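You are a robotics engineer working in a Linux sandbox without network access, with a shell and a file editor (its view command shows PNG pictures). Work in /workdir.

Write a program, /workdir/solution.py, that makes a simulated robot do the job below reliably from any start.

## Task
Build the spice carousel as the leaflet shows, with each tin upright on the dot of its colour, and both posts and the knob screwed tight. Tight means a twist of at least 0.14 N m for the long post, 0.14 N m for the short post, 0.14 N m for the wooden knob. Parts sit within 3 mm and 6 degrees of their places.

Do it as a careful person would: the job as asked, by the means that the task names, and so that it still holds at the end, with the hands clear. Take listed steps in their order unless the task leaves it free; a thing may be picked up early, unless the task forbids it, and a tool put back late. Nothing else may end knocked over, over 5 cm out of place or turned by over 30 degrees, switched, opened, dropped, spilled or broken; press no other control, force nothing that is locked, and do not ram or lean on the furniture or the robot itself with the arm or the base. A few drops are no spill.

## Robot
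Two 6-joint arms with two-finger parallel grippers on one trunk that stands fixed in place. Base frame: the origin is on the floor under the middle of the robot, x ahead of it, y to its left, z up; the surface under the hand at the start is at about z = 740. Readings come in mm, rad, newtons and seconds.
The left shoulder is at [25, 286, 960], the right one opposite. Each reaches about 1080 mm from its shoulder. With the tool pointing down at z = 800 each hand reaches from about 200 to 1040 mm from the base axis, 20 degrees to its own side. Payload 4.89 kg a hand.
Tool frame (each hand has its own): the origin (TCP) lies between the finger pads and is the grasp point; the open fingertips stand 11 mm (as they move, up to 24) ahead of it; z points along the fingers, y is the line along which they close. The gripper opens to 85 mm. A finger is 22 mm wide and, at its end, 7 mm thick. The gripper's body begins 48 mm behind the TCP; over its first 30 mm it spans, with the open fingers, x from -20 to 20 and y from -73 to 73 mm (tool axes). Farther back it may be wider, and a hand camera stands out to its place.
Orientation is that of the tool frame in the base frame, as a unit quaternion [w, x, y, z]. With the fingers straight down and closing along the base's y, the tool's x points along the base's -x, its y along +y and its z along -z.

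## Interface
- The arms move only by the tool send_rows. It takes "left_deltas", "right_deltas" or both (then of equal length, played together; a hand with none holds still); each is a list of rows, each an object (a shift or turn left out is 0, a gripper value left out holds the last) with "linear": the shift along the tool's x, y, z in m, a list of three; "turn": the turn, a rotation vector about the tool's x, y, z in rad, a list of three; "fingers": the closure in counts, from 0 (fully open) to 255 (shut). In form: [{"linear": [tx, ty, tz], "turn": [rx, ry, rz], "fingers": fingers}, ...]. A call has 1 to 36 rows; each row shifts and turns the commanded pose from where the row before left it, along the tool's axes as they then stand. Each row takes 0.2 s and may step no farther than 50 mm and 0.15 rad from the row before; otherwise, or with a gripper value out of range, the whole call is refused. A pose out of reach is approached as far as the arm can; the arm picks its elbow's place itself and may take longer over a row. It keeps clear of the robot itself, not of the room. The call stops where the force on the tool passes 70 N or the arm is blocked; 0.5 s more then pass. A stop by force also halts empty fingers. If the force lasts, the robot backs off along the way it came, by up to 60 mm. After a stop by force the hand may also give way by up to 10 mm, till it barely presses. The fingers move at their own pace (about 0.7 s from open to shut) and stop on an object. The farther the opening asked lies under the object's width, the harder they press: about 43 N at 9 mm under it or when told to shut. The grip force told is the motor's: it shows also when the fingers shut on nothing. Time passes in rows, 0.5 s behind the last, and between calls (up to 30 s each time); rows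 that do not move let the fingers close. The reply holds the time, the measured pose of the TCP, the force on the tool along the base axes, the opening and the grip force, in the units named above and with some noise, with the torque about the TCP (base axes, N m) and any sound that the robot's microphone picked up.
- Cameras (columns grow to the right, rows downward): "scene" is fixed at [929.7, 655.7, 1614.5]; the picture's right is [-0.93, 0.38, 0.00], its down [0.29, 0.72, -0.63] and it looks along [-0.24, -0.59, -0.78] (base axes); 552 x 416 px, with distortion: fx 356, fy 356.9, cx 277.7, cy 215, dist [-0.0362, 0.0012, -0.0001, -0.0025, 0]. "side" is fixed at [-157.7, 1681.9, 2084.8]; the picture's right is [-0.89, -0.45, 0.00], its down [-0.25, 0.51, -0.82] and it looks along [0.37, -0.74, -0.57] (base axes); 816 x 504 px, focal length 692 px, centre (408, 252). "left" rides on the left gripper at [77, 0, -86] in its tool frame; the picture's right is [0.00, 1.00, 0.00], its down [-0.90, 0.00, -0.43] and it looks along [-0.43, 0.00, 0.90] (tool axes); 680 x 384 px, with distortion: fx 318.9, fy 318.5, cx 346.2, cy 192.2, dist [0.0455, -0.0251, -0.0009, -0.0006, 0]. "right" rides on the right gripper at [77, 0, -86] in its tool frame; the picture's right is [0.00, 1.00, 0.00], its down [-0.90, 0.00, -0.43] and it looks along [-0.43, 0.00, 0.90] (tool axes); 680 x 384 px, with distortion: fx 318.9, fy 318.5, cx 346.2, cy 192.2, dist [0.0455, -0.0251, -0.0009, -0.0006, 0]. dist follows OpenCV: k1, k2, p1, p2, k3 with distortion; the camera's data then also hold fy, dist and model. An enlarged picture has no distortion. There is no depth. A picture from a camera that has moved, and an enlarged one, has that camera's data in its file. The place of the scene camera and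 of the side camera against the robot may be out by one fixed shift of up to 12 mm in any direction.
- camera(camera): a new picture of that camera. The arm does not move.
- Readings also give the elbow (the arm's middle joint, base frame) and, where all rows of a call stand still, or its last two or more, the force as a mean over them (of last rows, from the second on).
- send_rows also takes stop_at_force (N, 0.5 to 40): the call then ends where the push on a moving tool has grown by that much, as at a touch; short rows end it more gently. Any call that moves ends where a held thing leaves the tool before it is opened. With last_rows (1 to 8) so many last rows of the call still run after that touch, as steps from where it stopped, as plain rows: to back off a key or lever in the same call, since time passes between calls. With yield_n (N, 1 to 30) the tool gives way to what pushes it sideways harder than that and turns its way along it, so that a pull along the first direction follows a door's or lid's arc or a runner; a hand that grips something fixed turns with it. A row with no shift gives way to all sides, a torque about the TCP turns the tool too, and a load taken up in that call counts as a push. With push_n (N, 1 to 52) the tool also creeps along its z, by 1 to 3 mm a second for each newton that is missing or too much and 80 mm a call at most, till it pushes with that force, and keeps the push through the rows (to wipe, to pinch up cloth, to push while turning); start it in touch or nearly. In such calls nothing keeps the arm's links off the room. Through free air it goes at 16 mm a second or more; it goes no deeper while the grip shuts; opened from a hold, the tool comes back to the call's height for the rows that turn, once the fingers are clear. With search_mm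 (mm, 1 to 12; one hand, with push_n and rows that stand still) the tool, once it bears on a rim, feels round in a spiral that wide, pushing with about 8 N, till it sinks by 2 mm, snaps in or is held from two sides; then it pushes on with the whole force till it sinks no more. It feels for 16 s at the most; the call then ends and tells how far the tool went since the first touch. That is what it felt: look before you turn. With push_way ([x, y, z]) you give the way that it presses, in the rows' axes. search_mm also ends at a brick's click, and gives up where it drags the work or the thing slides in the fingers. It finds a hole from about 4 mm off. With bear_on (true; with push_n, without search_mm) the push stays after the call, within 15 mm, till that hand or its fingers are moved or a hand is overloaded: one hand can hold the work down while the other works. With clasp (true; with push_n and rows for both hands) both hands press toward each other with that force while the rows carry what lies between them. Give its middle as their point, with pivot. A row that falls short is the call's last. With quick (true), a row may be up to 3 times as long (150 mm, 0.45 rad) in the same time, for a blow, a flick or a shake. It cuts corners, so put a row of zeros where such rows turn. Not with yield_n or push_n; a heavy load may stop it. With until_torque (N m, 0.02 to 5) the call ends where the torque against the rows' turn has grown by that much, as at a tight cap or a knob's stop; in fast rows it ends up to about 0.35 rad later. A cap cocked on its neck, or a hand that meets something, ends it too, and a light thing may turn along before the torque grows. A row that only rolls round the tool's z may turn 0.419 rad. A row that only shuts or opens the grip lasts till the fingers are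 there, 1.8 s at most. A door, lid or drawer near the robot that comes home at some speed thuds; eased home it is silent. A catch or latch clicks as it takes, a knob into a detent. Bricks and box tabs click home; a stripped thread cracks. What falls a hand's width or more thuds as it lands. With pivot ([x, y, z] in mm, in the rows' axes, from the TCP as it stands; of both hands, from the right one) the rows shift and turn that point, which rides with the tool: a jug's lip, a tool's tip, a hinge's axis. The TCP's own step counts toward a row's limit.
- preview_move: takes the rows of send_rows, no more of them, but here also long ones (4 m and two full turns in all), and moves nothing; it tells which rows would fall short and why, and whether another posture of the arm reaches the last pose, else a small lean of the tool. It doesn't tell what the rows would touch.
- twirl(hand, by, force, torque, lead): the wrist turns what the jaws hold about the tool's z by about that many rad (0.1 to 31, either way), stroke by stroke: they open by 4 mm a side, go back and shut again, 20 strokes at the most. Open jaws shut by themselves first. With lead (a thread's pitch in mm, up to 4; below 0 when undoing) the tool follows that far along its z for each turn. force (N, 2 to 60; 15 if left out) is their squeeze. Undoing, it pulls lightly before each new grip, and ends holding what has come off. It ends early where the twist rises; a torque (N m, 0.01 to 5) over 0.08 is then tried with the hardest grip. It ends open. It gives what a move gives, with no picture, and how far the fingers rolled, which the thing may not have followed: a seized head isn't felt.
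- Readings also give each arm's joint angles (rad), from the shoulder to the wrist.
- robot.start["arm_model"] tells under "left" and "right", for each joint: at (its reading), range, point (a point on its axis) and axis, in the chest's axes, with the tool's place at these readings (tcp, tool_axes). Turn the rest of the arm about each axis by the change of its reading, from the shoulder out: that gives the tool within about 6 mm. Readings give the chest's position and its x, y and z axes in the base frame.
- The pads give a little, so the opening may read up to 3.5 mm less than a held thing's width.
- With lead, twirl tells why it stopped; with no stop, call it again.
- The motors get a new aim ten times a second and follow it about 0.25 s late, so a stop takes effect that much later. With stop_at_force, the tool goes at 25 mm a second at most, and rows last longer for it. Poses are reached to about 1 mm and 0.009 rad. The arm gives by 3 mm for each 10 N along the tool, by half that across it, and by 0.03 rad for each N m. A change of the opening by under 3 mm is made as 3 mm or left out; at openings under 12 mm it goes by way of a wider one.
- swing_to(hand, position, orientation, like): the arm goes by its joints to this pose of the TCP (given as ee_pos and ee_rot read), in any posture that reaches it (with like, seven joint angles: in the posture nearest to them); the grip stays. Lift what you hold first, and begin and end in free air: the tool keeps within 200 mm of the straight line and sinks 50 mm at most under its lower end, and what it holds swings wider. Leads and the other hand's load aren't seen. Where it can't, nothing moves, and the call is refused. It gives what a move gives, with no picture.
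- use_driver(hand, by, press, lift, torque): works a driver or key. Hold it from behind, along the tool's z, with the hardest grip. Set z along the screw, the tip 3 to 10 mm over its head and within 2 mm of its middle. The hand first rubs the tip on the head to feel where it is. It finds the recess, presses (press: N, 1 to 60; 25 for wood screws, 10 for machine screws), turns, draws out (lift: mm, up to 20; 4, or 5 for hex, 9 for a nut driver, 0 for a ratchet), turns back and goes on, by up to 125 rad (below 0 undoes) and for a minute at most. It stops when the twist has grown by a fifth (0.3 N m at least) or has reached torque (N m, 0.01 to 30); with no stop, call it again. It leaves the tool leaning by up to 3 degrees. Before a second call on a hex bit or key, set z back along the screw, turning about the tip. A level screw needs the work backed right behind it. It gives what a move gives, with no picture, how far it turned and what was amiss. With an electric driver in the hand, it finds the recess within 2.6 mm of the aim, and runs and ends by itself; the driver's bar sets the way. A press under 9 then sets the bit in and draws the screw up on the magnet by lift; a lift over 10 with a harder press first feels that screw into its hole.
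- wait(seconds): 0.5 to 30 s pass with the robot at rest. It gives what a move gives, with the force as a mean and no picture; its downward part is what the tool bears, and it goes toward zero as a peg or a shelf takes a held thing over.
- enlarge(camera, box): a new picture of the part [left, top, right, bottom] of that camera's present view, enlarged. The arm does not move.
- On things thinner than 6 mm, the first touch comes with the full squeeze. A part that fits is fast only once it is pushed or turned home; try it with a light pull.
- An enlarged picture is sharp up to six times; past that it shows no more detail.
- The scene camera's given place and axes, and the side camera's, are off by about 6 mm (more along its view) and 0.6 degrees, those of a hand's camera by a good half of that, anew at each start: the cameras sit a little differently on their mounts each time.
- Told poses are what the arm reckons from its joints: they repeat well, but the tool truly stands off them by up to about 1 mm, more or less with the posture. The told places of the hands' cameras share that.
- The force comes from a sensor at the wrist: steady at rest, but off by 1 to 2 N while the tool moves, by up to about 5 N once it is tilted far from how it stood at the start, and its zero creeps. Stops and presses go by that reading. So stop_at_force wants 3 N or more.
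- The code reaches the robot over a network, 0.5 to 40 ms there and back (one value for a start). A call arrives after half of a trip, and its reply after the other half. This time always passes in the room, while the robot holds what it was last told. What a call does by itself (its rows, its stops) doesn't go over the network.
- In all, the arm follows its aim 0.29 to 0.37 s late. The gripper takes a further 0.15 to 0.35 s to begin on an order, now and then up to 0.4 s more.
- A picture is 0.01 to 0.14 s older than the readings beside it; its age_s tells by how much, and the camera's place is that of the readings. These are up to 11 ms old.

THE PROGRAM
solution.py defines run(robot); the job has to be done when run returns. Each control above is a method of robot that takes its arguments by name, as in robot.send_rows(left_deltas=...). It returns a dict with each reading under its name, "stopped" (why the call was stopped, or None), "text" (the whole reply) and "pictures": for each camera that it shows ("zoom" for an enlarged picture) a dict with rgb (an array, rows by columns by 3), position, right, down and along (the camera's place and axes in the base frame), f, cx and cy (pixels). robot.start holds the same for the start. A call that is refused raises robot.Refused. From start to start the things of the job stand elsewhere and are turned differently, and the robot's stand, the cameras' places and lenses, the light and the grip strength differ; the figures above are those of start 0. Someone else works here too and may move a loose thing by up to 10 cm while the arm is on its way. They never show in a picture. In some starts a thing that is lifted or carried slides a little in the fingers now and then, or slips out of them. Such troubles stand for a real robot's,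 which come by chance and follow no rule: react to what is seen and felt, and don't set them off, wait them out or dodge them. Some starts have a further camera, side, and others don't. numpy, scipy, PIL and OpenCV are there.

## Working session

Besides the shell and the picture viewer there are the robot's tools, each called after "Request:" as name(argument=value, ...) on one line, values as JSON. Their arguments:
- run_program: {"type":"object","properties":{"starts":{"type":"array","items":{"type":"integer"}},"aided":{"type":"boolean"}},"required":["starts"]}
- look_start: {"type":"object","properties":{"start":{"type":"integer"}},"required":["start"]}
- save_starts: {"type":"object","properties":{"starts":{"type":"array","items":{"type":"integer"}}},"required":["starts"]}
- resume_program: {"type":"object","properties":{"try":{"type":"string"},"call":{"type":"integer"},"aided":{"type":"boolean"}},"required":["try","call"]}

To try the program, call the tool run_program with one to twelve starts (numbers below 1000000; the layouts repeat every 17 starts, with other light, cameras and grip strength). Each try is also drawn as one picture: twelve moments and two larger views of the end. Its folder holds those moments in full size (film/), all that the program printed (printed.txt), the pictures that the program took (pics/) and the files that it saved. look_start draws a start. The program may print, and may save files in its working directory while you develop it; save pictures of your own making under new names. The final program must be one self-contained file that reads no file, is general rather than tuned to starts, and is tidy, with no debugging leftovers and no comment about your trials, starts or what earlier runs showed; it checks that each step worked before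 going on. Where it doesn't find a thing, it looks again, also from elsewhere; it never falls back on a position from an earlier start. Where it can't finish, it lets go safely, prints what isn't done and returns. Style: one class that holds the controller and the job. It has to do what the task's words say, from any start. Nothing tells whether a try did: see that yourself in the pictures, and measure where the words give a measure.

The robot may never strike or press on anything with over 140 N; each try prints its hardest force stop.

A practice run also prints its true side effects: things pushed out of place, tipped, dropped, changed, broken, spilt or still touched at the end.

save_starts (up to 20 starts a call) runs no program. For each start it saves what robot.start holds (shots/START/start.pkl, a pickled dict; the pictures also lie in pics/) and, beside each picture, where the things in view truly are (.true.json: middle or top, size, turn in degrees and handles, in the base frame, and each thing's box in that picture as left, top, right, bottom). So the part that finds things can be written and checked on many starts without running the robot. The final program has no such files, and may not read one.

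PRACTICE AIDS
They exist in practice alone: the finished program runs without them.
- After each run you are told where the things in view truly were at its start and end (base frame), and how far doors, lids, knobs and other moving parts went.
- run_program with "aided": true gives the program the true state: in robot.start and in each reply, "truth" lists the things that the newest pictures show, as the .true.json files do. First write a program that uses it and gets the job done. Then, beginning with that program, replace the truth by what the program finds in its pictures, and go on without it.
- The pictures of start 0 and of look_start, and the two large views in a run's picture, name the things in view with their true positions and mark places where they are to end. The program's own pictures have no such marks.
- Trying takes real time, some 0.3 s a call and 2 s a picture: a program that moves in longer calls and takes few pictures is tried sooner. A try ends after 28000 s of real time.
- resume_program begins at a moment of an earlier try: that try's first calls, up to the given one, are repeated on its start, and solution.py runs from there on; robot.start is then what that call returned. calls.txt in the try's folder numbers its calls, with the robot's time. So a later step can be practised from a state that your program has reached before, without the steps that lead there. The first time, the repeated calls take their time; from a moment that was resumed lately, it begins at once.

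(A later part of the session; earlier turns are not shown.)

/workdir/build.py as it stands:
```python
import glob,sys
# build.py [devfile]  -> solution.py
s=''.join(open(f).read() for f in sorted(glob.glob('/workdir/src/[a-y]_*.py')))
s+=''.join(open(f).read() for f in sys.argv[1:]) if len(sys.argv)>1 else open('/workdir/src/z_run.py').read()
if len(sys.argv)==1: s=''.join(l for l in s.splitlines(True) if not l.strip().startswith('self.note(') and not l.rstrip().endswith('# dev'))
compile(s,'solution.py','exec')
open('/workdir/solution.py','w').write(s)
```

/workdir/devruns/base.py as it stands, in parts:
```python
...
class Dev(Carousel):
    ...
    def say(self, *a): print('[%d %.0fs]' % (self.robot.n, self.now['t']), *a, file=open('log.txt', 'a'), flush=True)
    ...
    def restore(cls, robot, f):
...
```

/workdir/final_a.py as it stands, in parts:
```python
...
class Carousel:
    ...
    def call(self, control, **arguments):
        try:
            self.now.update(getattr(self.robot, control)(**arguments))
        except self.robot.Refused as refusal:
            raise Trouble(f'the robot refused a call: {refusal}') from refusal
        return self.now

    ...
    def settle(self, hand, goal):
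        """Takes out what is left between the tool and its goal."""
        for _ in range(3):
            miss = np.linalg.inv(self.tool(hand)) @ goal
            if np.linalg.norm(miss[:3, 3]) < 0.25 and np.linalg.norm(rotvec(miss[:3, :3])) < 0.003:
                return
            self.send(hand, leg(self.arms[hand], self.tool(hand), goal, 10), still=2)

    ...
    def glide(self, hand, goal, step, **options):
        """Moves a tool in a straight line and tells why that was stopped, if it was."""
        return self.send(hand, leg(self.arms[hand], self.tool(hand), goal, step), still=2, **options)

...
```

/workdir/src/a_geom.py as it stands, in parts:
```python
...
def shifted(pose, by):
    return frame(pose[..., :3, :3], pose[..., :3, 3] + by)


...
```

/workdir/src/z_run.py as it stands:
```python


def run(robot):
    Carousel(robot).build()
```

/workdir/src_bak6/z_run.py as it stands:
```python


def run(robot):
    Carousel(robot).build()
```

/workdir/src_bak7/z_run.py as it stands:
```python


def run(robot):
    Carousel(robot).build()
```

```bash
cd /workdir && cat src/b_vision.py src/c_detect.py
```

```text
# Fitting shapes to pictures

def make_view(picture, tool, width, mount):
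    """A picture with its camera; mount is the camera's correction (shift and turn), shared by all views of a hand."""
    axes = np.column_stack([picture['right'], picture['down'], picture['along']])
    rgb = np.array(picture['rgb'], np.uint8)
    smooth = cv2.GaussianBlur(np.sqrt(rgb.astype(np.float32) + 12) * 22, (0, 0), 1.0)
    du, dv = (cv2.Sobel(smooth, cv2.CV_32F, *order, ksize=3, scale=1 / 8) for order in ((1, 0), (0, 1)))
    noise = max(0.35, float(np.percentile(np.sqrt(np.sum(du * du + dv * dv, 2)), 35)))
    uu, vv, uv = (np.sum(a * b, 2) for a, b in ((du, du), (dv, dv), (du, dv)))
    shading = np.sqrt(sum(np.sum(cv2.GaussianBlur(slope, (0, 0), 3) ** 2, 2) for slope in (du, dv)))
    sharp = np.maximum(np.sqrt(uu + vv) - shading - noise / 2, 0) ** 2
    sharp /= cv2.dilate(sharp, np.ones((3, 3))) + (noise + 0.6) ** 2
    grain = np.dstack([vv - uu, -2 * uv]) * (sharp / (uu + vv + 1e-6))[..., None]
    pixels = rgb[::4, ::4].reshape(-1, 3)
    low, high = np.percentile(pixels.min(1), (70, 92))
    white = pixels[(pixels.min(1) >= low) & (pixels.min(1) <= high)].mean(0, np.float32)
    return Record(rgb=rgb, white=white, grain=np.float16(grain), slopes=[np.int16(128 * du), np.int16(128 * dv)],
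                  noise=noise, f=picture['f'], centre=np.array([picture['cx'], picture['cy']]) - 0.5,
                  size=np.array(rgb.shape[1::-1]), tool=tool, width=width, mount=mount,
                  told=frame(Rotation.from_matrix(axes).as_matrix(), picture['position']))


def camera(view):
    return view.told @ frame(turn(view.mount[3:]), view.mount[:3])


def project(view, points):
    """Pixels and depths of points."""
    pose = camera(view)
    local = (points - pose[:3, 3]) @ pose[:3, :3]
    depth = np.maximum(local[..., 2], 1.0)
    return view.centre + view.f * local[..., :2] / depth[..., None], depth


def sample(image, pixels):
    """The image at any array of pixels; zero outside it."""
    count, channels = pixels.size // 2, image.shape[2:]
    sheet = np.zeros((count // 256 + 1, 256, 2), np.float32)
    sheet.reshape(-1, 2)[:count] = pixels.reshape(-1, 2)
    values = cv2.remap(image, sheet, None, cv2.INTER_LINEAR, borderMode=cv2.BORDER_CONSTANT)
    return values.reshape(-1, *channels)[:count].reshape(*pixels.shape[:-1], *channels)


def in_sight(view, points, blockers):
    """Which points lie in the picture and are hidden neither by the fingers nor by the cylinders."""
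    pixels, eye = project(view, points)[0], camera(view)[:3, 3]
    seen = np.all((pixels > 3) & (pixels < view.size - 4), axis=1)
    for low, high in finger_boxes(view.width):
        seen &= ~box_hides(view.tool, low, high, points, eye)
    if len(blockers) and seen.any():
        seen[seen] = ~drums_hide(blockers, points[seen], eye)
    return seen


def edges_of(part, view, others=()):
    """The visible edge points of a part with their pixels, their normals in the picture and their mm per pixel."""
    points, tangents, probes = outline(part, camera(view)[:3, 3])
    seen = in_sight(view, probes, drums([part, *without(others, part)]))
    points, tangents = points[seen], tangents[seen]
    pixels, depth = project(view, points)
    along = unit(project(view, points + 0.1 * tangents)[0] - pixels)
    return Record(points=points, pixels=pixels, normals=along[:, ::-1] * [1, -1], scale=depth / view.f)


def match(view, edges, span):
    """For each edge point the offset (pixels) to the likeliest edge within about span mm, and its strength (0 to 1)."""
    spread = np.maximum(span / edges.scale, 1.2)[:, None]
    reach = int(min(np.ceil(1.6 * spread.max()) + 1, 40))
    steps = np.arange(-reach, reach + 1)
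    pixels = edges.pixels[:, None] + steps[:, None] * edges.normals[:, None]
    du, dv = (sample(slope, pixels) / 128 for slope in view.slopes)
    nu, nv = edges.normals[:, None, :1], edges.normals[:, None, 1:]
    across, along = np.linalg.norm(nu * du + nv * dv, axis=2), np.linalg.norm(nu * dv - nv * du, axis=2)
    before, here, after = across[:, :-2], across[:, 1:-1], across[:, 2:]
    clean = np.maximum(here - 1.5 * along[:, 1:-1] - 0.5 * view.noise, 0) * (here >= before) * (here > after)
    strength = clean / (clean + 2 * view.noise)
    offset = steps[1:-1] + np.clip(0.5 * (before - after) / np.minimum(before - 2 * here + after, -1e-6), -0.5, 0.5)
    best = np.argmax(strength * clean ** 0.25 * np.exp(-0.5 * (offset / spread) ** 2), axis=1)[:, None]
    return np.take_along_axis(offset, best, 1)[:, 0], np.take_along_axis(strength, best, 1)[:, 0]


def fit(parts, views, spans, leeway, axes=np.eye(3), others=(), mount=None, joined=False):
    """Moves the parts till their edges lie on those in the views.

    spans: the search width (mm) of each round; leeway: how far a part may be off along and about the axes;
    mount: a camera correction to be fitted together with them; joined: they move as one body.
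    """
    slots = [0 if joined else index for index in range(len(parts))]
    count = 6 * (slots[-1] + 1)
    prior = np.concatenate([np.tile(leeway, count // 6), [5, 5, 7, 0.012, 0.012, 0.012]]) ** -2.0
    moved = np.zeros(count + 6)
    moved[count:] = 0 if mount is None else mount
    for span in spans:
        blocks, centres = [], [middle(part) for part in parts]
        for slot, part in zip(slots, parts):
            for view in views:
                edges = edges_of(part, view, others)
                if len(edges.points) < 6:
                    continue
                offset, strength = match(view, edges, span)
                eye = camera(view)
                local = (edges.points - eye[:3, 3]) @ eye[:3, :3]
                pull = np.column_stack([edges.normals, -np.sum(edges.normals * local[:, :2], 1) / local[:, 2]])
                world = pull @ eye[:3, :3].T
                rows = np.zeros((len(offset), count + 6))
                lever = np.cross(edges.points - centres[slot], world)
                rows[:, 6 * slot:6 * slot + 6] = np.hstack([world @ axes, lever @ axes])
                if view.mount is mount:
                    rows[:, count:] = -np.hstack([pull, np.cross(local, pull)])
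                blur = np.hypot(0.5 * edges.scale, 0.12)
                blocks.append((rows, offset * edges.scale, strength / blur ** 2 / 4, np.maximum(blur, span / 3)))
        if not blocks:
            return
        rows, miss, weight, width = (np.concatenate(column) for column in zip(*blocks))
        step = np.zeros(count + 6)
        for tighten in (3.0, 1.5, 1.0):
            trust = weight / (1 + ((miss - rows @ step) / (tighten * width)) ** 2) ** 2
            stiffness = rows.T @ (rows * trust[:, None]) + np.diag(prior)
            step = np.linalg.solve(stiffness, rows.T @ (trust * miss) - prior * moved)
        moved += step
        for slot, part in zip(slots, parts):
            shift, twist = step[6 * slot:6 * slot + 6].reshape(2, 3)
            centre, spin = centres[slot], turn(axes @ twist)
            part.pose = frame(spin @ part.pose[:3, :3], centre + axes @ shift + spin @ (part.pose[:3, 3] - centre))
        if mount is not None:
            mount += step[count:]


def agreement(parts, views, others=(), span=0.7):
    """How well (0 to 1) the views bear out the parts' visible edges."""
    scores = [np.zeros(4)]
    for part, view in product(parts, views):
        edges = edges_of(part, view, others)
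        if len(edges.points) >= 6:
            offset, strength = match(view, edges, span)
            scores.append(strength * np.exp(-0.5 * (offset / np.maximum(span / edges.scale, 1.0)) ** 2))
    return float(np.concatenate(scores).mean())


def uncovered(view, things):
    """A mask of the pixels that show neither the fingers nor these things; of a board, only its edges count."""
    hulls = [apply(view.tool, list(product(*zip(low, high)))) for low, high in finger_boxes(view.width)]
    for row in drums(things):
        rim = circle(0, row[7] + 2.5, 20)[0] @ swing(Z, row[3:6]).T + row[:3]
        hulls.append(np.vstack([rim - 2 * row[3:6], rim + (row[6] + 2) * row[3:6]]))
    for thing in things:
        edges = [apply(thing.pose, points) for points, _ in straight_edges(thing.kind, 6)]
        if thing.kind == 'leaflet':
            edges = [np.vstack(edges + [edge * [1, 1, 0] + thing.pose[2, 3] * Z for edge in edges])]
        if thing.kind == 'table edge':
            edges = [apply(thing.pose, lattice(X, Y, (500, 1000), 50) + 497 * X)]
        margins = (3 * X, -3 * X, 3 * Y, -3 * Y, -BOARD_HEIGHT * Z)
        hulls += [np.vstack([edge + margin for margin in margins]) for edge in edges]
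    mask = np.ones(view.rgb.shape[:2], np.float32)
    for hull in hulls:
        pixels, depth = project(view, hull)
        if np.any(depth > 10):
            cv2.fillConvexPoly(mask, cv2.convexHull(np.round(pixels[depth > 10]).astype(np.int32)), 0)
    return mask


@lru_cache(None)
def sketch(kind, polar):
    """A few points and tangents of a thing's edges in its own frame, as seen from so far off its axis toward its x."""
    part = Record(kind=kind, pose=np.eye(4))
    eye = middle(part) + 350 * np.array([np.sin(polar), 0, np.cos(polar)])
    points, tangents, probes = outline(part, eye)
    seen = np.flatnonzero(~drums_hide(drums([part]), probes, eye))
    some = seen[np.linspace(0, len(seen) - 1, 40 if is_round(kind) else 80).astype(int)]
    return points[some].astype(np.float32), tangents[some].astype(np.float32)


def likeness(kind, views, poses, tolerance, others=()):
    """For each pose of a thing: how much its edges run along edges in the views that the others do not explain."""
    total, count = np.zeros(len(poses)), np.full(len(poses), 0.7)
    for view in views:
        local = np.linalg.inv(camera(view)) @ poses
        centres = apply(local, length(kind) / 2 * Z)
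        inside = np.all(np.abs(view.centre + view.f * centres[:, :2] / np.maximum(centres[:, 2:], 1) - view.size / 2)
                        < view.size / 2 + (10 if is_round(kind) else 200), axis=1)
        if not inside.any():
            continue
        free, blur = uncovered(view, others), max(tolerance * view.f / np.median(centres[inside, 2]), 0.7)
        field = cv2.GaussianBlur(view.grain * free[..., None], (0, 0), blur) * np.hypot(blur, 1.2)
        field = np.dstack([field / np.sqrt(np.sum(field * field, 2, keepdims=True) + 0.4), free])
        polars = np.zeros(len(poses))
        if is_round(kind):
            eyes = -np.einsum('nij,ni->nj', local[:, :3, :3], centres)
            local[:, :3, :3] = local[:, :3, :3] @ turn(np.outer(np.arctan2(eyes[:, 1], eyes[:, 0]), Z))
            polars = np.round(angle(eyes, Z) / 0.25) * 0.25
        for polar in np.unique(polars[inside]):
            group = np.flatnonzero(inside & (polars == polar))
            for some in np.array_split(group, len(group) // 4000 + 1):
                rows = local[some, :3].astype(np.float32)
                (x, y, z), (dx, dy, dz) = (np.swapaxes(rows[:, :, :3], 0, 1) @ part.T for part in sketch(kind, polar))
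                z = np.maximum(z + rows[:, 2, 3:], 1)
                u, v = (x + rows[:, 0, 3:]) / z, (y + rows[:, 1, 3:]) / z
                du, dv = dx - u * dz, dy - v * dz
                seen = sample(field, np.dstack([u, v]) * np.float32(view.f) + view.centre.astype(np.float32))
                parallel = seen[..., 0] * (du * du - dv * dv) + seen[..., 1] * 2 * du * dv
                total[some] += np.mean(parallel / (du * du + dv * dv + 0.05), 1)
                count[some] += np.sqrt(seen[..., 2].mean(1))
    return total / count


def search(part, views, poses, tolerance, others=()):
    """Moves a part to the likeliest of these poses."""
    part.pose = poses[np.argmax(likeness(part.kind, views, poses, tolerance, others))]


def variations(part, shifts, turns):
    """The poses of a part under every combination of these shifts and of these turns about its middle."""
    spins, centre = turn(np.reshape(turns, (-1, 3))), middle(part)
    turned = frame(spins @ part.pose[:3, :3], centre + spins @ (part.pose[:3, 3] - centre))
    return shifted(turned[:, None], np.reshape(shifts, (1, -1, 3))).reshape(-1, 4, 4)


def yaws(degrees):
    """Turns about the vertical."""
    return np.outer(np.radians(degrees), Z)


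def lattice(first, second, reach, step):
    """Shifts on a grid along two directions; reach gives how far it goes either way along each."""
    a, b = (step * np.arange(-(r // step), r // step + 1) for r in reach)
    return (a[:, None, None] * first + b[None, :, None] * second).reshape(-1, 3)


# Finding the parts

def stances(kind):
    """The ways in which a part may rest: its poses with its middle over the origin."""
    if not is_round(kind):
        return frame(turn(np.outer(np.arange(0, 2 * np.pi / len(pockets(kind)), 0.15), Z)), 0 * Z)
    rots = [np.eye(3)]
    if kind in ROLLING:
        headings = np.arange(0, np.pi if kind == 'tin' else 2 * np.pi, np.pi / (18 if kind == 'long post' else 12))
        tilts = (0,) if kind == 'long post' else (-0.3, 0, 0.3)
        rots += [turn(yaw * Z) @ turn((np.pi / 2 + tilt) * Y) for yaw, tilt in product(headings, tilts)]
    return frame(rots, -length(kind) / 2 * np.array(rots)[:, :, 2])


def ground_height(fixtures, points):
    """The height of the table or the board under these points."""
    on_board = [np.all(2 * np.abs((points - board.pose[:3, 3]) @ board.pose[:3, :2]) < SHAPES[board.kind].size, -1)
                for board in fixtures[:2]]
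    return fixtures[0].pose[2, 3] + BOARD_HEIGHT * np.any(on_board, 0)


def rested(kind, poses, fixtures):
    """The poses raised or lowered till the part just touches the table or a board."""
    axis = poses[:, :3, 2]
    down = unit(axis * axis[:, 2:] - Z + 1e-6 * X)
    gaps = np.inf
    for (low, high, radius), out in product(SHAPES[kind].drums, (down, 0 * down, -down)):
        for z in np.linspace(low, high, int((high - low) / 15) + 2):
            points = poses[:, :3, 3] + z * axis + radius * out
            gaps = np.minimum(gaps, points[:, 2] - ground_height(fixtures, points))
    return shifted(poses, -np.outer(gaps, Z))


def busy_spots(kind, views, spots, known):
    """Those spots round which most views show edges that the known things do not explain."""
    total, count = np.zeros(len(spots)), np.full(len(spots), 0.3)
    for view in views:
        free = uncovered(view, known)
        pixels, depth = project(view, spots + min(girth(kind), length(kind) / 2) * Z)
        size = int(2.6 * girth(kind) * view.f / np.median(depth)) + 3
        edges = cv2.blur((np.linalg.norm(np.float32(view.grain), axis=2) > 0.5) * free, (size, size)) * size
        seen = sample(np.dstack([np.minimum(edges, 1.5) * free, free]), pixels)
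        total, count = total + seen[:, 0], count + seen[:, 1]
    return spots[total > 0.9 * count]


def peaks(kind, poses, scores, count, apart, parallel):
    """Parts at the best poses that lie so far apart, or whose axes have less than this dot product."""
    found, centres, scores = [], apply(poses, length(kind) / 2 * Z), scores.copy()
    while len(found) < count and scores.max(initial=0) > 0:
        best = np.argmax(scores)
        found.append(Record(kind=kind, pose=poses[best], score=scores[best]))
        dots = poses[:, :3, 2] @ poses[best, :3, 2]
        aligned = (dots if parallel > 0.9 else np.abs(dots)) > parallel
        scores[aligned & (np.linalg.norm(centres - centres[best], axis=1) < apart)] = 0
    return found


def guesses(kind, views, spots, known, fixtures, count):
    """So many distinct parts of this kind that may rest on the spots, the likeliest first."""
    spots = busy_spots(kind, views, spots, known + fixtures)
    spots = spots[np.all(drum_distance(drums(known), spots + 4 * Z) > 0.4 * girth(kind), axis=1)]
    poses = rested(kind, shifted(stances(kind)[:, None], spots).reshape(-1, 4, 4), fixtures)
    return peaks(kind, poses, likeness(kind, views, poses, 3.5, known + fixtures), count, min(girth(kind) + 2, 25), 0.7)


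def home_in(part, views, known, fixtures, spans):
    """Takes a rough guess of a loose part to the pose that fits best; if it lies, also aslant or turned round."""
    axis, lies = part.pose[:3, 2], abs(part.pose[2, 2]) < 0.8
    if lies:
        side = unit(np.cross(Z, axis))
        turns = lattice(side, Z, (0.41, 0.31), 0.1) + np.arcsin(axis[2]) * side
        shifts = lattice(np.cross(side, Z), side, (15, 9), 3)
        ways = [variations(way, shifts, turns) for way in (part, reversed_part(part))]
    else:
        turns = lattice(X, Y, (0.3, 0.3), 0.1) + rotvec(swing(axis, np.sign(axis[2]) * Z))
        turns = turns if is_round(part.kind) else yaws(range(-6, 7, 2))
        ways = [variations(part, lattice(X, Y, (4, 4), 2), turns)]
    poses = rested(part.kind, np.concatenate(ways), fixtures)
    scores = likeness(part.kind, views, poses, 1.8, known + fixtures)
    tries = peaks(part.kind, poses, scores, 10 if lies else 1, 5, 0.98)
    for attempt in tries:
        fit([attempt], views, spans, (3, 3, 2, 0.07, 0.07, 0.07), others=known)
        attempt.score = agreement([attempt], views, known, spans[-1])
    best = max(tries, key=lambda attempt: attempt.score, default=Record(pose=part.pose, score=0))
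    part.pose, part.score = best.pose, best.score


def reversed_part(part):
    """The part with its ends swapped."""
    body = max(high for _, high, radius in SHAPES[part.kind].drums if radius > 9)
    return Record(kind=part.kind, pose=part.pose @ frame(turn(np.pi * X), body * Z))


def find_boards(views, area, level):
    """The two boards, as the rectangles of their sizes that are much browner just inside than just outside."""
    cell = 4.0
    xs, ys = np.arange(area[0], area[1], cell), np.arange(area[2], area[3], cell)
    points = np.stack(np.meshgrid(xs, ys, [level + BOARD_HEIGHT], indexing='ij'), -1)[:, :, 0]
    brown, known = np.zeros((2, len(xs), len(ys)))
    for view in views:
        rgb = sample(view.rgb / view.white, project(view, points)[0])
        seen = in_sight(view, points.reshape(-1, 3), ()).reshape(points.shape[:2]) & (rgb.max(-1) > 0.35)
        brown += seen * np.clip((rgb[..., 0] - rgb[..., 2]) / (rgb[..., 0] + rgb[..., 2] + 0.3), 0, 0.2)
        known += seen
    brown, known = (brown / np.maximum(known, 1)).astype(np.float32), (known > 0).astype(np.float32)
    grid = np.stack(np.meshgrid(*[cell * np.arange(-60, 61)] * 2, [0], indexing='ij'), -1)[:, :, 0]
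    turns, kinds, scores = turn(yaws(range(-9, 10, 3))), ('carrier board', 'tin board'), []
    for kind, rot in product(kinds, turns):
        out = np.max(np.abs(grid @ rot)[..., :2] - np.array(SHAPES[kind].size) / 2, -1)
        means = []
        for band in ((out < -2) & (out > -16), (out > 2) & (out < 16)):
            total, share = (cv2.filter2D(image, -1, band / band.sum(), borderType=cv2.BORDER_CONSTANT)
                            for image in (brown, known))
            means.append(total / np.maximum(share, 0.6))
        scores.append(means[0] - means[1])
    scores, points = np.reshape(scores, (2, len(turns), -1)), points.reshape(-1, 3)
    first = points[scores.max((0, 1)).argmax()]
    near = np.linalg.norm(points - first, axis=1) < 280
    pairings = [scores * np.array(sides)[:, None] for sides in ((near, ~near), (~near, near))]
    scores = max(pairings, key=lambda pairing: pairing.max((1, 2)).sum())
    boards = []
    for kind, score in zip(kinds, scores):
        yaw, at = np.unravel_index(score.argmax(), score.shape)
        if score.max() > 0.04:
            boards.append(Record(kind=kind, pose=frame(turns[yaw], points[at] - BOARD_HEIGHT * Z)))
    return boards


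def shade(views, points, normals, blockers):
    """The usual colour of these surface points against the table's."""
    samples = [np.zeros((0, 3))]
    for view in views:
        seen = in_sight(view, points, blockers) & (np.sum(unit(camera(view)[:3, 3] - points) * normals, 1) > 0.7)
        if seen.any():
            samples.append(sample(view.rgb, project(view, points[seen])[0]) / view.white)
    samples = np.concatenate(samples)
    return np.median(samples, 0) if len(samples) > 3 else np.full(3, np.nan)


def tin_shade(tin, views, others):
    """The colour of a tin where it faces upward, clear of its label."""
    rim = circle(0, 1, 16)[0]
    points = apply(tin.pose, np.vstack([22 * rim + 11 * Z, 22 * rim + 59 * Z, 12 * rim, 12 * rim + 70 * Z]))
    normals = np.vstack([rim, rim, 0 * rim - Z, 0 * rim + Z]) @ tin.pose[:3, :3].T
    up = normals[:, 2] > 0.6
    return shade(views, points[up], normals[up], drums(without(others, tin)))


def colour_gap(seen, colour):
    """How unlike a shade is to one of the tins' colours; brightness counts for little."""
    ratio = np.log((seen + 0.08) / (np.array(TINTS[colour]) + 0.08))
    return np.nan_to_num(np.linalg.norm(ratio - 0.5 * ratio.mean(-1, keepdims=True), axis=-1), nan=0.5)


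def fallen_tin(colour, views, known, foot):
    """A list with the tin of this colour if it lies on the known parts round the foot, or leans on them."""
    spots = np.vstack([foot.pose[:3, 3] + z * Z + lattice(X, Y, (170, 170), 6) for z in range(22, 270, 6)])
    rows = drums(known)
    gaps = np.concatenate([drum_distance(rows, some).min(1) for some in np.array_split(spots, 40)])
    spots, votes, count = spots[(gaps > 12) & (gaps < 36)], 0, 2
    for view in views:
        alike = cv2.blur(np.float32(colour_gap(view.rgb / view.white, colour) < 0.5), (15, 15))
        seen = in_sight(view, spots, ())
        votes, count = votes + seen * sample(alike, project(view, spots)[0]), count + seen
    spots = spots[np.argsort(-votes / count)[:1500]]
    turns = lattice(X, Y, (1.5, 1.5), 0.3)
    tin = Record(kind='tin', pose=frame(np.eye(3), -length('tin') / 2 * Z))
    poses = variations(tin, spots, turns[np.linalg.norm(turns, axis=1) < 1.6])
    others = [part for part in known if part.kind not in ('foot', 'large carrier', 'small carrier')]
    tries = peaks('tin', poses, likeness('tin', views, poses, 3.5, others), 12, 10, 0.85)
    shifts = np.vstack([z * Z + lattice(X, Y, (6, 6), 3) for z in range(-6, 7, 3)])
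    for tin in tries:
        tin.name, tin.seen_by = colour, None
        search(tin, views, variations(tin, shifts, lattice(*tin.pose[:3, :2].T, (0.21, 0.21), 0.1)), 1.8, others)
        fit([tin], views, (2.5, 2, 1.5, 1.2), (3, 3, 3, 0.07, 0.07, 0.07), others=known)
        tin.score = agreement([tin], views, known, 1.2) * (colour_gap(tin_shade(tin, views, known), colour) < 0.4)
    return [tin for tin in sorted(tries, key=lambda tin: -tin.score)[:1] if tin.score > 0.4]


def tin_names(tins, views, known):
    """The colours of some tins, out of those that the known parts leave over."""
    colours = [colour for colour in TINTS if all(part.name != colour for part in known)]
    shades = [tin_shade(tin, views, known + tins) for tin in tins]
    gaps = np.reshape([[colour_gap(seen, colour) for colour in colours] for seen in shades], (len(tins), len(colours)))
    return [colours[index] for index in linear_sum_assignment(gaps)[1]]


def dot_gaps(carrier, tins, views):
    """For each pocket of a carrier: how unlike its dot, or the tin in it, is to the colour that belongs there."""
    gaps, filled = [], [tin.name for tin in tins]
    for colour, centre in zip(SHAPES[carrier.kind].colours, apply(carrier.pose, pockets(carrier.kind))):
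        points = circle(centre + length('tin') * (colour in filled) * Z, 8, 8)[0]
        gaps.append(colour_gap(shade(views, points, Z, drums(tins)), colour))
    return np.array(gaps)


def carry(parts, move):
    for part in parts:
        part.pose = move @ part.pose


def about(pose, by):
    """The move that turns things by an angle about the z axis of a pose."""
    return pose @ frame(turn(by * Z), 0 * Z) @ np.linalg.inv(pose)


def match_dots(carrier, tins, views):
    """Turns a carrier with its tins by whole pockets till the colours are where the views show them."""
    count, gaps = len(pockets(carrier.kind)), []
    move = about(carrier.pose, 2 * np.pi / count)
    for _ in range(count):
        gaps.append(np.sum(dot_gaps(carrier, tins, views)))
        carry([carrier, *tins], move)
    carry([carrier, *tins], np.linalg.matrix_power(move, int(np.argmin(gaps))))


def levelled(part):
    """A part's pose with its axis set vertical."""
    axis = part.pose[:3, 2]
    return variations(part, 0 * Z, rotvec(swing(axis, np.sign(axis[2]) * Z)))[0]


def extent(kind):
    """The radius of a ball round a part's middle that holds it with room to spare."""
    return np.hypot(girth(kind), length(kind) / 2) + 15


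def centred(kind, pose):
    """A part's pose in the tool frame once the fingers have set it square and midway between them."""
    part, axis = Record(kind=kind, pose=pose), pose[:3, 2]
    square = unit(axis * (Y if abs(axis[1]) > 0.7 else X + Z))
    part.pose = variations(part, 0 * Z, rotvec(swing(axis, square)))[0]
    return shifted(part.pose, -middle(part) * Y)


def seat_of(name, mate, height):
    """The pose in which a part belongs: on its dot, or so high on its mate's axis."""
    at = pockets(mate.kind)[SHAPES[mate.kind].colours.index(name)] * [1, 1, 0] if name in TINTS else 0 * Z
    return frame(np.eye(3), apply(mate.pose, at) + height * Z)


def label_side(tin, views, others):
    """1 if a tin's label lies toward the end taken for its top, as it should, -1 if toward the other, 0 if unseen."""
    axis, heights = tin.pose[:3, 2], np.arange(-20, 20.1, 0.5)
    arc, marks = np.arange(-1.1, 1.1, 0.025)[:, None, None], np.zeros(len(heights))
    for view in views:
        ray = camera(view)[:3, 3] - middle(tin)
        if abs(unit(ray) @ axis) < 0.65:
            side = unit(np.cross(axis, ray))
            out = np.cos(arc) * np.cross(side, axis) + np.sin(arc) * side
            points = middle(tin) + heights[:, None] * axis + 21.6 * out
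            seen = in_sight(view, points.reshape(-1, 3), drums(others)).reshape(points.shape[:2]).all(1)
            skin = np.log(sample(view.rgb, project(view, points)[0]).mean(2) + 10)
            marks += np.sum(np.abs(skin - cv2.GaussianBlur(skin, (0, 0), 2))[seen] > 0.05, 0) * (np.abs(heights) < 14.5)
    lead = marks @ heights / (marks.sum() + 300)
    return np.sign(lead) * (abs(lead) > 1.1)


def title(name):
    return name + ' tin' if name in TINTS else name
```

```bash
cd /workdir && cat devruns/base.py devruns/r3.py devruns/r4.py dev.py t33.py summ.sh; cat runs/028_start188/calls.txt | sed -n 555,580p | cut -c1-200
```

```text
import pickle, time, os, sys, traceback
np.set_printoptions(precision=2, suppress=True, linewidth=200)
def pack(c, v):
    return dict(rgb=v.rgb.astype(np.uint8), told=v.told, f=v.f, centre=v.centre, tool=v.tool, width=v.width, white=v.white,
                hand='left' if v.mount is c.mounts['left'] else 'right')
def plain(c, o):
    if isinstance(o, Record):
        if hasattr(o, 'rgb'): return pack(c, o)
        return {k: plain(c, v) for k, v in vars(o).items() if k not in ('mate', 'views')}
    if isinstance(o, (list, tuple)): return [plain(c, v) for v in o]
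    if isinstance(o, dict): return {k: plain(c, v) for k, v in o.items()}
    return o
class Counter:
    def __init__(self, robot): self.r, self.n, self.start, self.Refused = robot, 0, robot.start, robot.Refused
    def __getattr__(self, k):
        def f(**a):
            self.n += 1
            return getattr(self.r, k)(**a)
        return f
def diff(a, b, axes=np.eye(3)):
    return '%s %.1fdeg' % (((middle(Record(kind=a.kind, pose=b)) - middle(a)) @ axes).round(1), np.degrees(angle(a.pose[:3, 2], b[:3, 2])))
class Dev(Carousel):
    k = 0
    keep = ('inspect', 'load', 'mate', 'hover', 'verify', 'label')
    def say(self, *a): print('[%d %.0fs]' % (self.robot.n, self.now['t']), *a, file=open('log.txt', 'a'), flush=True)
    def note(self, what, **d):
        D = Record(**d); self.k += 1; hand = d.get('hand')
        if what == 'plan': self.say('plan', D.part.name, D.move.hand, (D.move.grip.lean, D.move.grip.width, round(D.move.grip.cost, 1)), 'direct' if D.move.direct else D.move.goal[:3, 3], 'cost %.1f open %.0f room %.1f' % (D.move.cost, D.move.take.opening, D.move.take.room))
        elif what == 'inspect': self.say(' inspect', D.part.name, diff(D.part, D.best.pose), 'score %.2f' % D.best.score, 'at', middle(D.best), 'az %.3f' % D.best.pose[2, 2])
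        elif what == 'hover':
            t = Record(kind=D.part.kind, pose=D.part.pose); fit([t], D.views, (2, 1.5, 1, .7, .5), (2, 2, .3, .002, .002, .002), others=[p for p in self.parts if p is not D.part])
            self.say(' hover %.2f' % agreement([D.part], D.views, self.parts, 1.5), diff(D.part, t.pose))
        elif what == 'closed': self.say(' closed w %.1f grip %.0f' % (self.width(hand), self.now[hand + '_grip_force']), 'F', self.now[hand + '_ft_force'])
        elif what == 'load': self.say(' load', *['%s s%.2f |' % (diff(D.part, t.pose, D.tool[:3, :3]), t.score) for t in D.tries])
        elif what == 'mate': self.say(' mate', D.part.name, (D.part.pose - D.before)[:3, 3], 'yaw %.1f' % np.degrees(rotvec(D.part.pose[:3, :3] @ D.before[:3, :3].T)[2]), 'score %.2f' % D.score, 'at', D.part.pose[:3, 3])
        elif what == 'found':
            if D.found: self.say(' found', *['%s %.2f %s %.2f;' % (p.name, p.score, middle(p).round(), p.pose[2, 2]) for p in D.found])
        elif what == 'verify': self.say(' verify', D.part.name, 'moved', diff(D.part, D.before), 'off seat', (D.part.pose - D.seat)[:3, 3], 'tilt %.1f' % np.degrees(angle(D.part.pose[:3, 2], Z)), 'score %.2f' % D.score)
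        elif what == 'label': self.say(' label', D.side)
        elif what == 'stayed': pass
        elif 'tool' in d: self.say(' ' + what, (self.tool(hand) - D.tool)[:3, 3], 'F', self.now[hand + '_ft_force'], 'T', self.now[hand + '_torque'], 'w', self.width(hand), (self.now['stopped'] or '')[:90])
        else: self.say(what, d)
        if what in self.keep:
            pickle.dump(plain(self, dict(d, what=what, mounts=self.mounts, parts=self.parts, fixtures=self.fixtures)), open('n%03d_%s.pkl' % (self.k, what), 'wb'))
    def save(self, tag):
        idx = lambda p: None if p is None else [q is p for q in self.parts].index(True)
        st = dict(parts=[dict(plain(self, p), mate=idx(getattr(p, 'mate', None))) for p in self.parts], built=[idx(p) for p in self.built], fixtures=plain(self, self.fixtures),
                  mounts=self.mounts, offsets=self.offsets, arms=plain(self, self.arms), lenses=plain(self, self.lenses), tours=self.tours, todo=self.todo, unread=self.unread, busy=self.busy, n=self.robot.n, k=self.k,
                  load=self.load and dict(vars(self.load), part=idx(self.load.part)))
        pickle.dump(st, open('state_%s.pkl' % tag, 'wb')); self.say('saved', tag)
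    def persist(self):
        super().persist(); i = len(STEPS) - len(self.todo) - 1; self.save(str(i + 1))
        if self.setbacks > 16 or i >= getattr(self, 'last', 99): raise Trouble('too many setbacks')
    @classmethod
    def restore(cls, robot, f):
        st = pickle.load(open(f, 'rb')); c = cls.__new__(cls); c.robot, c.now = Counter(robot), dict(robot.start); c.robot.n = st['n']; c.k = st['k']
        c.parts = [Record(**p) for p in st['parts']]
        for p in c.parts: p.mate = None if p.mate is None else c.parts[p.mate]
        c.built = [c.parts[i] for i in st['built']]; c.fixtures = [Record(**p) for p in st['fixtures']]; c.mounts = st['mounts']; c.offsets = st['offsets']
        c.arms = {h: Record(**a) for h, a in st['arms'].items()}; c.level = 740.; c.tours = st['tours']; c.todo = st.get('todo'); c.unread = st['unread']; c.busy = st['busy']; c.setbacks = 0; c.failures = []
        c.lenses = {h: Record(**l, mount=c.mounts[h], size=np.array(l['rgb'].shape[1::-1])) for h, l in st['lenses'].items()}
        c.load = st['load'] and Record(**dict(st['load'], part=c.parts[st['load']['part']]))
        return c
def run(robot):
    c = Dev(Counter(robot)); t = time.time()
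    try: c.build()
    except Exception: c.say(traceback.format_exc())
    c.say('done', len(c.built), time.time() - t, time.process_time())
class Drop(Dev):
    dropped = set()
    def survey(self):
        super().survey()
        have = {p.name for p in self.parts}
        lost = [n for n in TINTS if n not in have]
        if lost and self.dropped:
            top = [p for p in self.built if not is_round(p.kind)][-1]
            hand = min(HANDS, key=lambda h: np.linalg.norm(self.arms[h].base - middle(top)))
            views = self.close_views(hand, top, whole=True)
            self.keep += ('fallen',)
            self.note('fallen', lost=lost, views=views, tour=self.last_tour, tool=self.tool(hand), hand=hand, built=self.built)
            self.save('fallen')
            raise KeyError('lost')
    def tour(self):
        self.last_tour = super().tour()
        return self.last_tour
    def travel(self, hand, goal):
        load = self.load
        if load and load.part.kind == 'tin' and load.part.name not in self.dropped and len(self.built) >= self.first and np.linalg.norm((goal[:3, 3] - middle(self.built[0]))[:2]) < 110:
            self.dropped.add(load.part.name)
            way = self.route(hand, goal)
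            d = np.linalg.norm((way[:, :3, 3] - middle(self.built[0]))[:, :2], axis=1)
            k = max(int(np.argmax(d < self.rng.uniform(70, 125))) + 0, 0)
            top = int(np.flatnonzero(way[:, 2, 3] > way[:, 2, 3].max() - 2)[-1])
            k = min(k, top) if d.min() < 125 and k else top
            way = way[:max(top, k) + 1]
            if len(way) > 34:
                cut = len(way) - 34; self.send(hand, way[:cut]); way = way[cut:]; k = max(k - cut, 0)
            rows = self.rows(hand, way); rows[hand + '_deltas'][k]['fingers'] = 0; rows[hand + '_deltas'] += [{}, {}]
            self.call('send_rows', **rows)
            self.say('DROP', load.part.name, 'at', way[k, :3, 3], 'row', k, len(way))
            raise Trouble('dropped on purpose')
        return super().travel(hand, goal)
def run(robot):
    c = Drop(Counter(robot)); t = time.time()
    c.rng = np.random.default_rng(int(abs(robot.start['left_ee_pos'][0]) * 10 + robot.start['pictures']['left']['rgb'].sum() % 1000))
    c.last = 9; c.first = 5 + int(c.rng.integers(0, 3))
    try: c.build()
    except Exception: c.say(traceback.format_exc()[-200:])
    c.say('done', len(c.built), time.time() - t, time.process_time())
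import json,cv2,numpy as np,glob,os
from PIL import Image
def load_src(files=None):
    g={}
    open('/workdir/_all.py','w').write(''.join(open(f).read() for f in sorted(glob.glob('/workdir/src/[a-y]_*.py'))))
    exec(compile(open('/workdir/_all.py').read(),'/workdir/_all.py','exec'),g)
    return g
G=load_src(); G['Carousel'].note=lambda *a,**k:None; globals().update({k:v for k,v in G.items() if not k.startswith('__')})
np.set_printoptions(precision=2,suppress=True,linewidth=160)
def loadview(f,mount=None,width=85.):
    f=f.replace('.png','')
    d=json.load(open(f+'.json')); d['rgb']=np.array(Image.open(f+'.png').convert('RGB'))
    if 'dist' in d:
        K=np.array([[d['f'],0,d['cx']-.5],[0,d['fy'],d['cy']-.5],[0,0,1]]); K2=K.copy(); K2[1,1]=d['f']
        d['rgb']=cv2.undistort(d['rgb'],K,np.array(d['dist']),None,K2)
    Rc=np.column_stack([d['right'],d['down'],d['along']])
    s,c=0.431,0.9024
    M=np.column_stack([[0,1,0],[-c,0,-s],[-s,0,c]])
    Rt=Rc@M.T
    return make_view(d,frame(Rt,np.array(d['position'])-Rt@[77.5,0,-85.5]),width,np.zeros(6) if mount is None else mount)
def P(kind,base,axis=(0,0,1),yaw=0,**k):
    return Record(kind=kind,name=kind,pose=frame(swing(Z,unit(np.array(axis,float)))@turn(yaw*Z),base),**k)
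def draw(view,parts,others=(),sc=1,col=(0,255,0)):
    im=view.rgb[:,:,::-1].astype(np.uint8).copy()
    if sc!=1: im=cv2.resize(im,None,fx=sc,fy=sc,interpolation=cv2.INTER_CUBIC)
    for p in parts:
        e=edges_of(p,view,others)
        for u in e.pixels: cv2.circle(im,tuple(int(x) for x in ((u+.5)*sc-.5)*8),8,col,-1,cv2.LINE_AA,3)
    return im
def grid(ims,cols,out='/workdir/m1.png'):
    H=max(i.shape[0] for i in ims);W=max(i.shape[1] for i in ims)
    ims=[cv2.copyMakeBorder(i,0,H-i.shape[0],0,W-i.shape[1],0) for i in ims]
    while len(ims)%cols: ims.append(ims[0]*0)
    cv2.imwrite(out,np.vstack([np.hstack(ims[i:i+cols]) for i in range(0,len(ims),cols)]))
def ground(view,uv,z):
    c=camera(view); d=c[:3,:3]@np.append((np.array(uv,float)-view.centre)/view.f,1)
    return c[:3,3]+d*(z-c[2,3])/d[2]
def plane(view,o,ex,ey,xs,ys):
    pts=np.array(o)+xs[None,:,None]*ex+ys[:,None,None]*ey
    return sample(view.rgb,project(view,pts)[0])[:,:,::-1].astype(np.uint8).copy()
import pickle
OFF={0:(0,0),1:(-50,200),2:(50,100),3:(-100,150),4:(-150,150),5:(0,50),6:(-100,0),7:(0,100),8:(-150,0),9:(-50,150),10:(-50,100),11:(-50,150),12:(-100,50),13:(-150,100),14:(-50,150),15:(50,200),16:(-100,50)}
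def unpack(ds,mounts):
    return [make_view(dict(rgb=d['rgb'],right=d['told'][:3,0],down=d['told'][:3,1],along=d['told'][:3,2],position=d['told'][:3,3],f=d['f'],cx=d['centre'][0]+.5,cy=d['centre'][1]+.5),d['tool'],d['width'],mounts[d['hand']]) for d in ds]
def loadsurvey(f):
    d=pickle.load(open(f,'rb')); m={h:np.zeros(6) for h in HANDS}
    return Record(mounts=m,leaf=unpack(d['leaf'],m),views=unpack(d['views'],m),fixtures=[Record(kind=k,pose=p) for k,p in d['fixtures']])
def loadnote(f,mounts=None):
    d=pickle.load(open(f,'rb')); mounts=mounts or d['mounts']
    def conv(o):
        if isinstance(o,dict) and 'rgb' in o:
            v=unpack([o],mounts)[0]; v.white=o['white']; return v
        if isinstance(o,dict) and 'pose' in o: return Record(**o)
        if isinstance(o,list): return [conv(x) for x in o]
        return o
    return Record(**{k:conv(v) for k,v in d.items()})
def runsurvey(d,mounts=None):
    """first survey of a run: (4 fixture views, tour views)"""
    mounts=mounts or {h:np.zeros(6) for h in HANDS}
    fs=sorted(glob.glob(d+'/pics/*_zoom.json')); out=[]
    for f in fs:
        j=json.load(open(f))
        if j['f']>400: break
        out.append(f[:-5])
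        if len(out)==22: break
    vs=[loadview(f) for f in out]
    ys=np.array([v.tool[1,3] for v in vs[4:]]); mid=ys.mean()
    k=min(range(7,12),key=lambda k:np.sum(ys[:k]>mid)+np.sum(ys[k:]<mid)+0.1*abs(k-9))
    for v,h in zip(vs,['right','left','left','right']+['right']*k+['left']*20): v.mount=mounts[h]
    return vs[:4],vs[4:]
def offline(state,hand=None,tool=None,width=85.):
    g=dict(G); exec(open('/workdir/devruns/base.py').read(),g)
    class R: start={}; Refused=Exception
    c=g['Dev'].restore(R,state); c.failures=[]
    c.tools={h:frame(DOWN,[400,c.arms[h].base[1]*1.3,1160]) for h in HANDS}; c.widths={h:85. for h in HANDS}
    if hand: c.tools[hand]=tool; c.widths[hand]=width
    c.tool=lambda h:c.tools[h]; c.width=lambda h:c.widths[h]; c.note=lambda *a,**k:None
    c.reaches=lambda *a:True
    return c
import sys,glob,cv2,numpy as np,os
d,a,b=sys.argv[1],int(sys.argv[2]),int(sys.argv[3]); cols=int(sys.argv[4]) if len(sys.argv)>4 else 5
ims=[]
for f in sorted(glob.glob(d+'/pics/*_zoom.png'),key=lambda f:int(os.path.basename(f).split('_')[0])):
    k=int(os.path.basename(f).split('_')[0])
    if a<=k<=b:
        w=1600//cols; im=cv2.resize(cv2.imread(f),(w,w*384//680),interpolation=cv2.INTER_AREA)[::-1,::-1].copy(); cv2.putText(im,str(k),(4,16),0,.6,(0,255,255),2); ims.append(im)
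while len(ims)%cols: ims.append(ims[0]*0)
cv2.imwrite('m1.png',np.vstack([np.hstack(ims[i:i+cols]) for i in range(0,len(ims),cols)]))
#!/bin/bash
# summ.sh NNN : troubles of each try
for d in runs/$1_*; do s=${d##*start}; echo "== $d layout $((s%17)): $(tail -1 $d/printed.txt | cut -c1-110)"; grep -E "trouble|Error|done|search" $d/log.txt | sed "s/{'why': //" | cut -c1-${2:-130}; done
555 1081.8 s enlarge
556 1085.8 s send_rows
557 1087.1 s send_rows
558 1088.4 s send_rows
559 1089.7 s send_rows
560 1091.4 s send_rows
561 1094.5 s send_rows
562 1094.5 s preview_move
563 1100.4 s send_rows
564 1100.4 s enlarge
565 1100.5 s enlarge
566 1102.5 s send_rows
567 1103.8 s send_rows
568 1105.2 s send_rows
569 1106.5 s send_rows
570 1111.3 s send_rows
571 1114.8 s send_rows
572 1116.5 s send_rows
573 1120.2 s send_rows
574 1120.3 s preview_move
575 1122.8 s send_rows
576 1124.7 s send_rows
577 1124.7 s enlarge
578 1124.7 s preview_move
579 1130.2 s send_rows
580 1130.2 s enlarge
```

```bash
cd /workdir && cat > devruns/r5.py <<'EOF'
def tins(c):
    r = c.robot.enlarge(camera='right', box=[170, 96, 510, 288])
    tr = r['truth']; tr = tr['things'] if isinstance(tr, dict) else tr
    return {t['name']: np.array([*t['centre'], t['tilt']]) for t in tr if ('tin' in t['name'] and abs(t['centre'][2] - 810) < 12) or 'foot' in t['name']}
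def kick(a, b):
    d = [np.abs(a[k] - b[k]) for k in a if k in b] + [np.zeros(4)]
    return 'kick %.1fmm %.0fdeg n%d' % (max(x[:3].max() for x in d), max(x[3] for x in d), len(d) - 1)
def run(robot):
    c = Dev.restore(robot, '/workdir/runs/024_start137/state_11.pkl'); h = 'left'
    c.now = dict(c.call('wait', seconds=0.5)); c.offsets[h] = np.eye(4)
    T0 = c.tool(h); seat = shifted(T0, (933.0 - T0[2, 3]) * Z); c.say(T0[:3, 3], T0[:3, 2])
    before = tins(c); c.say(before)
    for off in [(0, 0), (0, 0), (.7, 0), (-.7, 0), (0, .7), (0, -.7), (1.4, 0), (-1.4, 0), (0, 1.4), (0, -1.4), (1, 1), (1, -1), (-1, 1), (-1, -1), (0, 0)]:
        tool = shifted(seat, [*off, 0])
        c.settle(h, shifted(tool, 45 * Z))
        w = lambda: np.array([*c.call('wait', seconds=1.0)[h + '_mean force'], *c.now[h + '_torque']])
        zero = w()
        c.glide(h, shifted(tool, -9 * Z), 1.5, stop_at_force=5)
        f = w() - zero; now = tins(c)
        c.say(off, (c.tool(h) - tool)[:3, 3], f, kick(before, now)); before = now
        up = c.glide(h, shifted(tool, 45 * Z), 2, stop_at_force=10)
        now = tins(c); c.say('      up', bool(up), kick(before, now)); before = now
EOF
python build.py devruns/base.py devruns/r5.py
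```

```text
(no output)
```

Request:
resume_program(try="028_start188", call=569, aided=true)

```text
start 188: the program ran to its end; ended at 1385 s after 147 calls; force stops 0; side effects: sc carrier1 is still touched; picture: runs/031_start188/film.png
truly, at the start (base frame, mm): carousel foot middle [769.0, 199.0, 775.0], turned -152.0 degrees; bearing ring middle [797.0, 389.0, 755.0], turned 85.0 degrees; red spice tin middle [495.0, -97.0, 775.0], turned -46.0 degrees; yellow spice tin middle [608.0, 31.0, 784.0], turned -90.0 degrees; green spice tin middle [756.0, 31.0, 784.0], turned -90.0 degrees; blue spice tin middle [470.0, -189.0, 775.0], turned 176.0 degrees; orange spice tin middle [756.0, -117.0, 784.0], turned -90.0 degrees; purple spice tin middle [756.0, -43.0, 784.0], turned -90.0 degrees; white spice tin middle [684.0, -290.0, 762.0], turned -175.0 degrees; large carrier middle [786.0, 578.0, 762.0], turned -90.0 degrees; bearing ring middle [507.0, 534.0, 746.0], turned -169.0 degrees; pink spice tin middle [682.0, -117.0, 784.0], turned -90.0 degrees; teal spice tin middle [689.0, 43.0, 784.0], turned 100.0 degrees; brown spice tin middle [500.0, -15.0, 775.0], turned 24.0 degrees; grey spice tin middle [682.0, -43.0, 784.0], turned -90.0 degrees; beige spice tin middle [756.0, -191.0, 784.0], turned -90.0 degrees
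truly, at the end (base frame, mm): carousel foot middle [769.0, 199.0, 775.0], turned -152.0 degrees; bearing ring middle [770.0, 199.0, 764.0], turned 66.0 degrees; red spice tin middle [526.0, 107.0, 762.0], turned -103.0 degrees; yellow spice tin middle [697.0, 178.0, 809.0], turned -82.0 degrees; green spice tin middle [741.0, 130.0, 809.0], turned -50.0 degrees; blue spice tin middle [806.0, 133.0, 809.0], turned 127.0 degrees; orange spice tin middle [844.0, 189.0, 809.0], turned -87.0 degrees; purple spice tin middle [823.0, 250.0, 809.0], turned -39.0 degrees; white spice tin middle [764.0, 274.0, 809.0], turned -27.0 degrees; large carrier middle [769.0, 199.0, 783.0], turned -124.0 degrees; bearing ring middle [770.0, 199.0, 886.0], turned 156.0 degrees; pink spice tin middle [682.0, -117.0, 784.0], turned -90.0 degrees; teal spice tin middle [689.0, 43.0, 784.0], turned 100.0 degrees; brown spice tin middle [500.0, -15.0, 775.0], turned 24.0 degrees; grey spice tin middle [682.0, -43.0, 784.0], turned -90.0 degrees; beige spice tin middle [756.0, -191.0, 784.0], turned -90.0 degrees
```

```bash
cd /workdir && cut -c1-220 runs/031_start188/log.txt
```

```text
[545 1108s] [776.9 198.2 978.5] [-0.26  0.04 -0.96]
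[546 1108s] {'carousel foot': array([769., 199., 775.,   0.]), 'red spice tin': array([706., 240., 809.,   0.]), 'yellow spice tin': array([699., 174., 809.,   0.]), 'green spice tin': array([745., 129., 809.,   0.]), 'b
[554 1123s] (0, 0) [-0.3  0.1  0.6] [-2.36 -1.96  2.3  -0.06  0.09  0.05] kick 0.0mm 0deg n8
[556 1129s]       up False kick 0.0mm 0deg n8
[564 1142s] (0, 0) [-0.1  0.1 10.6] [-2.92 -2.32  1.48  0.11 -0.06 -0.02] kick 4.0mm 0deg n7
[566 1147s]       up False kick 0.0mm 0deg n7
[574 1160s] (0.7, 0) [-0.5 -0.4 14.1] [-4.32  0.39 -1.67 -0.16  0.07  0.06] kick 0.0mm 0deg n7
[576 1165s]       up False kick 0.0mm 0deg n7
[584 1180s] (-0.7, 0) [ 0.  -0.5  0.5] [-0.44 -0.79  2.02  0.14 -0.06 -0.03] kick 0.0mm 0deg n7
[586 1186s]       up False kick 0.0mm 0deg n7
[594 1201s] (0, 0.7) [-0.3 -0.6  0.5] [-2.14 -2.16  1.86 -0.1   0.11  0.04] kick 0.0mm 0deg n7
[596 1207s]       up False kick 0.0mm 0deg n7
[604 1222s] (0, -0.7) [-0.3  0.2  0.6] [-1.83  0.1   1.56  0.1  -0.18 -0.03] kick 0.0mm 0deg n7
[606 1228s]       up False kick 0.0mm 0deg n7
[613 1239s] (1.4, 0) [-0.1  0.2 24.7] [-0.91 -2.65  1.38  0.07  0.13  0.01] kick 0.0mm 0deg n7
[615 1243s]       up False kick 0.0mm 0deg n7
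[623 1258s] (-1.4, 0) [ 0.1 -0.5  0.3] [ 0.88  1.21  1.9  -0.23  0.13  0.08] kick 0.0mm 0deg n7
[625 1264s]       up False kick 0.0mm 0deg n7
[632 1275s] (0, 1.4) [ 0.1 -0.2 25.6] [-0.49 -1.66  1.48  0.01  0.07  0.  ] kick 0.0mm 0deg n7
[634 1279s]       up False kick 0.0mm 0deg n7
[642 1293s] (0, -1.4) [-0.5  0.8  2.6] [-1.46  2.2  -1.96  0.08  0.15 -0.01] kick 0.0mm 0deg n7
[644 1299s]       up False kick 0.0mm 0deg n7
[651 1310s] (1, 1) [-0.5 -0.1 25.5] [-0.36 -1.01  0.47  0.01  0.14  0.  ] kick 0.0mm 0deg n7
[653 1313s]       up False kick 0.0mm 0deg n7
[660 1324s] (1, -1) [-0.5 -0.1 23.8] [-2.51  2.91 -0.03 -0.01  0.08  0.01] kick 0.0mm 0deg n7
[662 1328s]       up False kick 0.0mm 0deg n7
[669 1339s] (-1, 1) [ 0.  -0.3 24.7] [ 1.81 -1.56  0.65 -0.09  0.04  0.02] kick 0.0mm 0deg n7
[671 1343s]       up False kick 0.0mm 0deg n7
[679 1358s] (-1, -1) [0.5 0.3 0.6] [ 0.17 -0.47  2.09  0.14 -0.01 -0.03] kick 0.0mm 0deg n7
[681 1364s]       up False kick 0.0mm 0deg n7
[689 1379s] (0, 0) [-0.2  0.1  0.4] [-0.12  0.63  1.78 -0.08 -0.04  0.03] kick 0.0mm 0deg n7
[691 1385s]       up False kick 0.0mm 0deg n7
```

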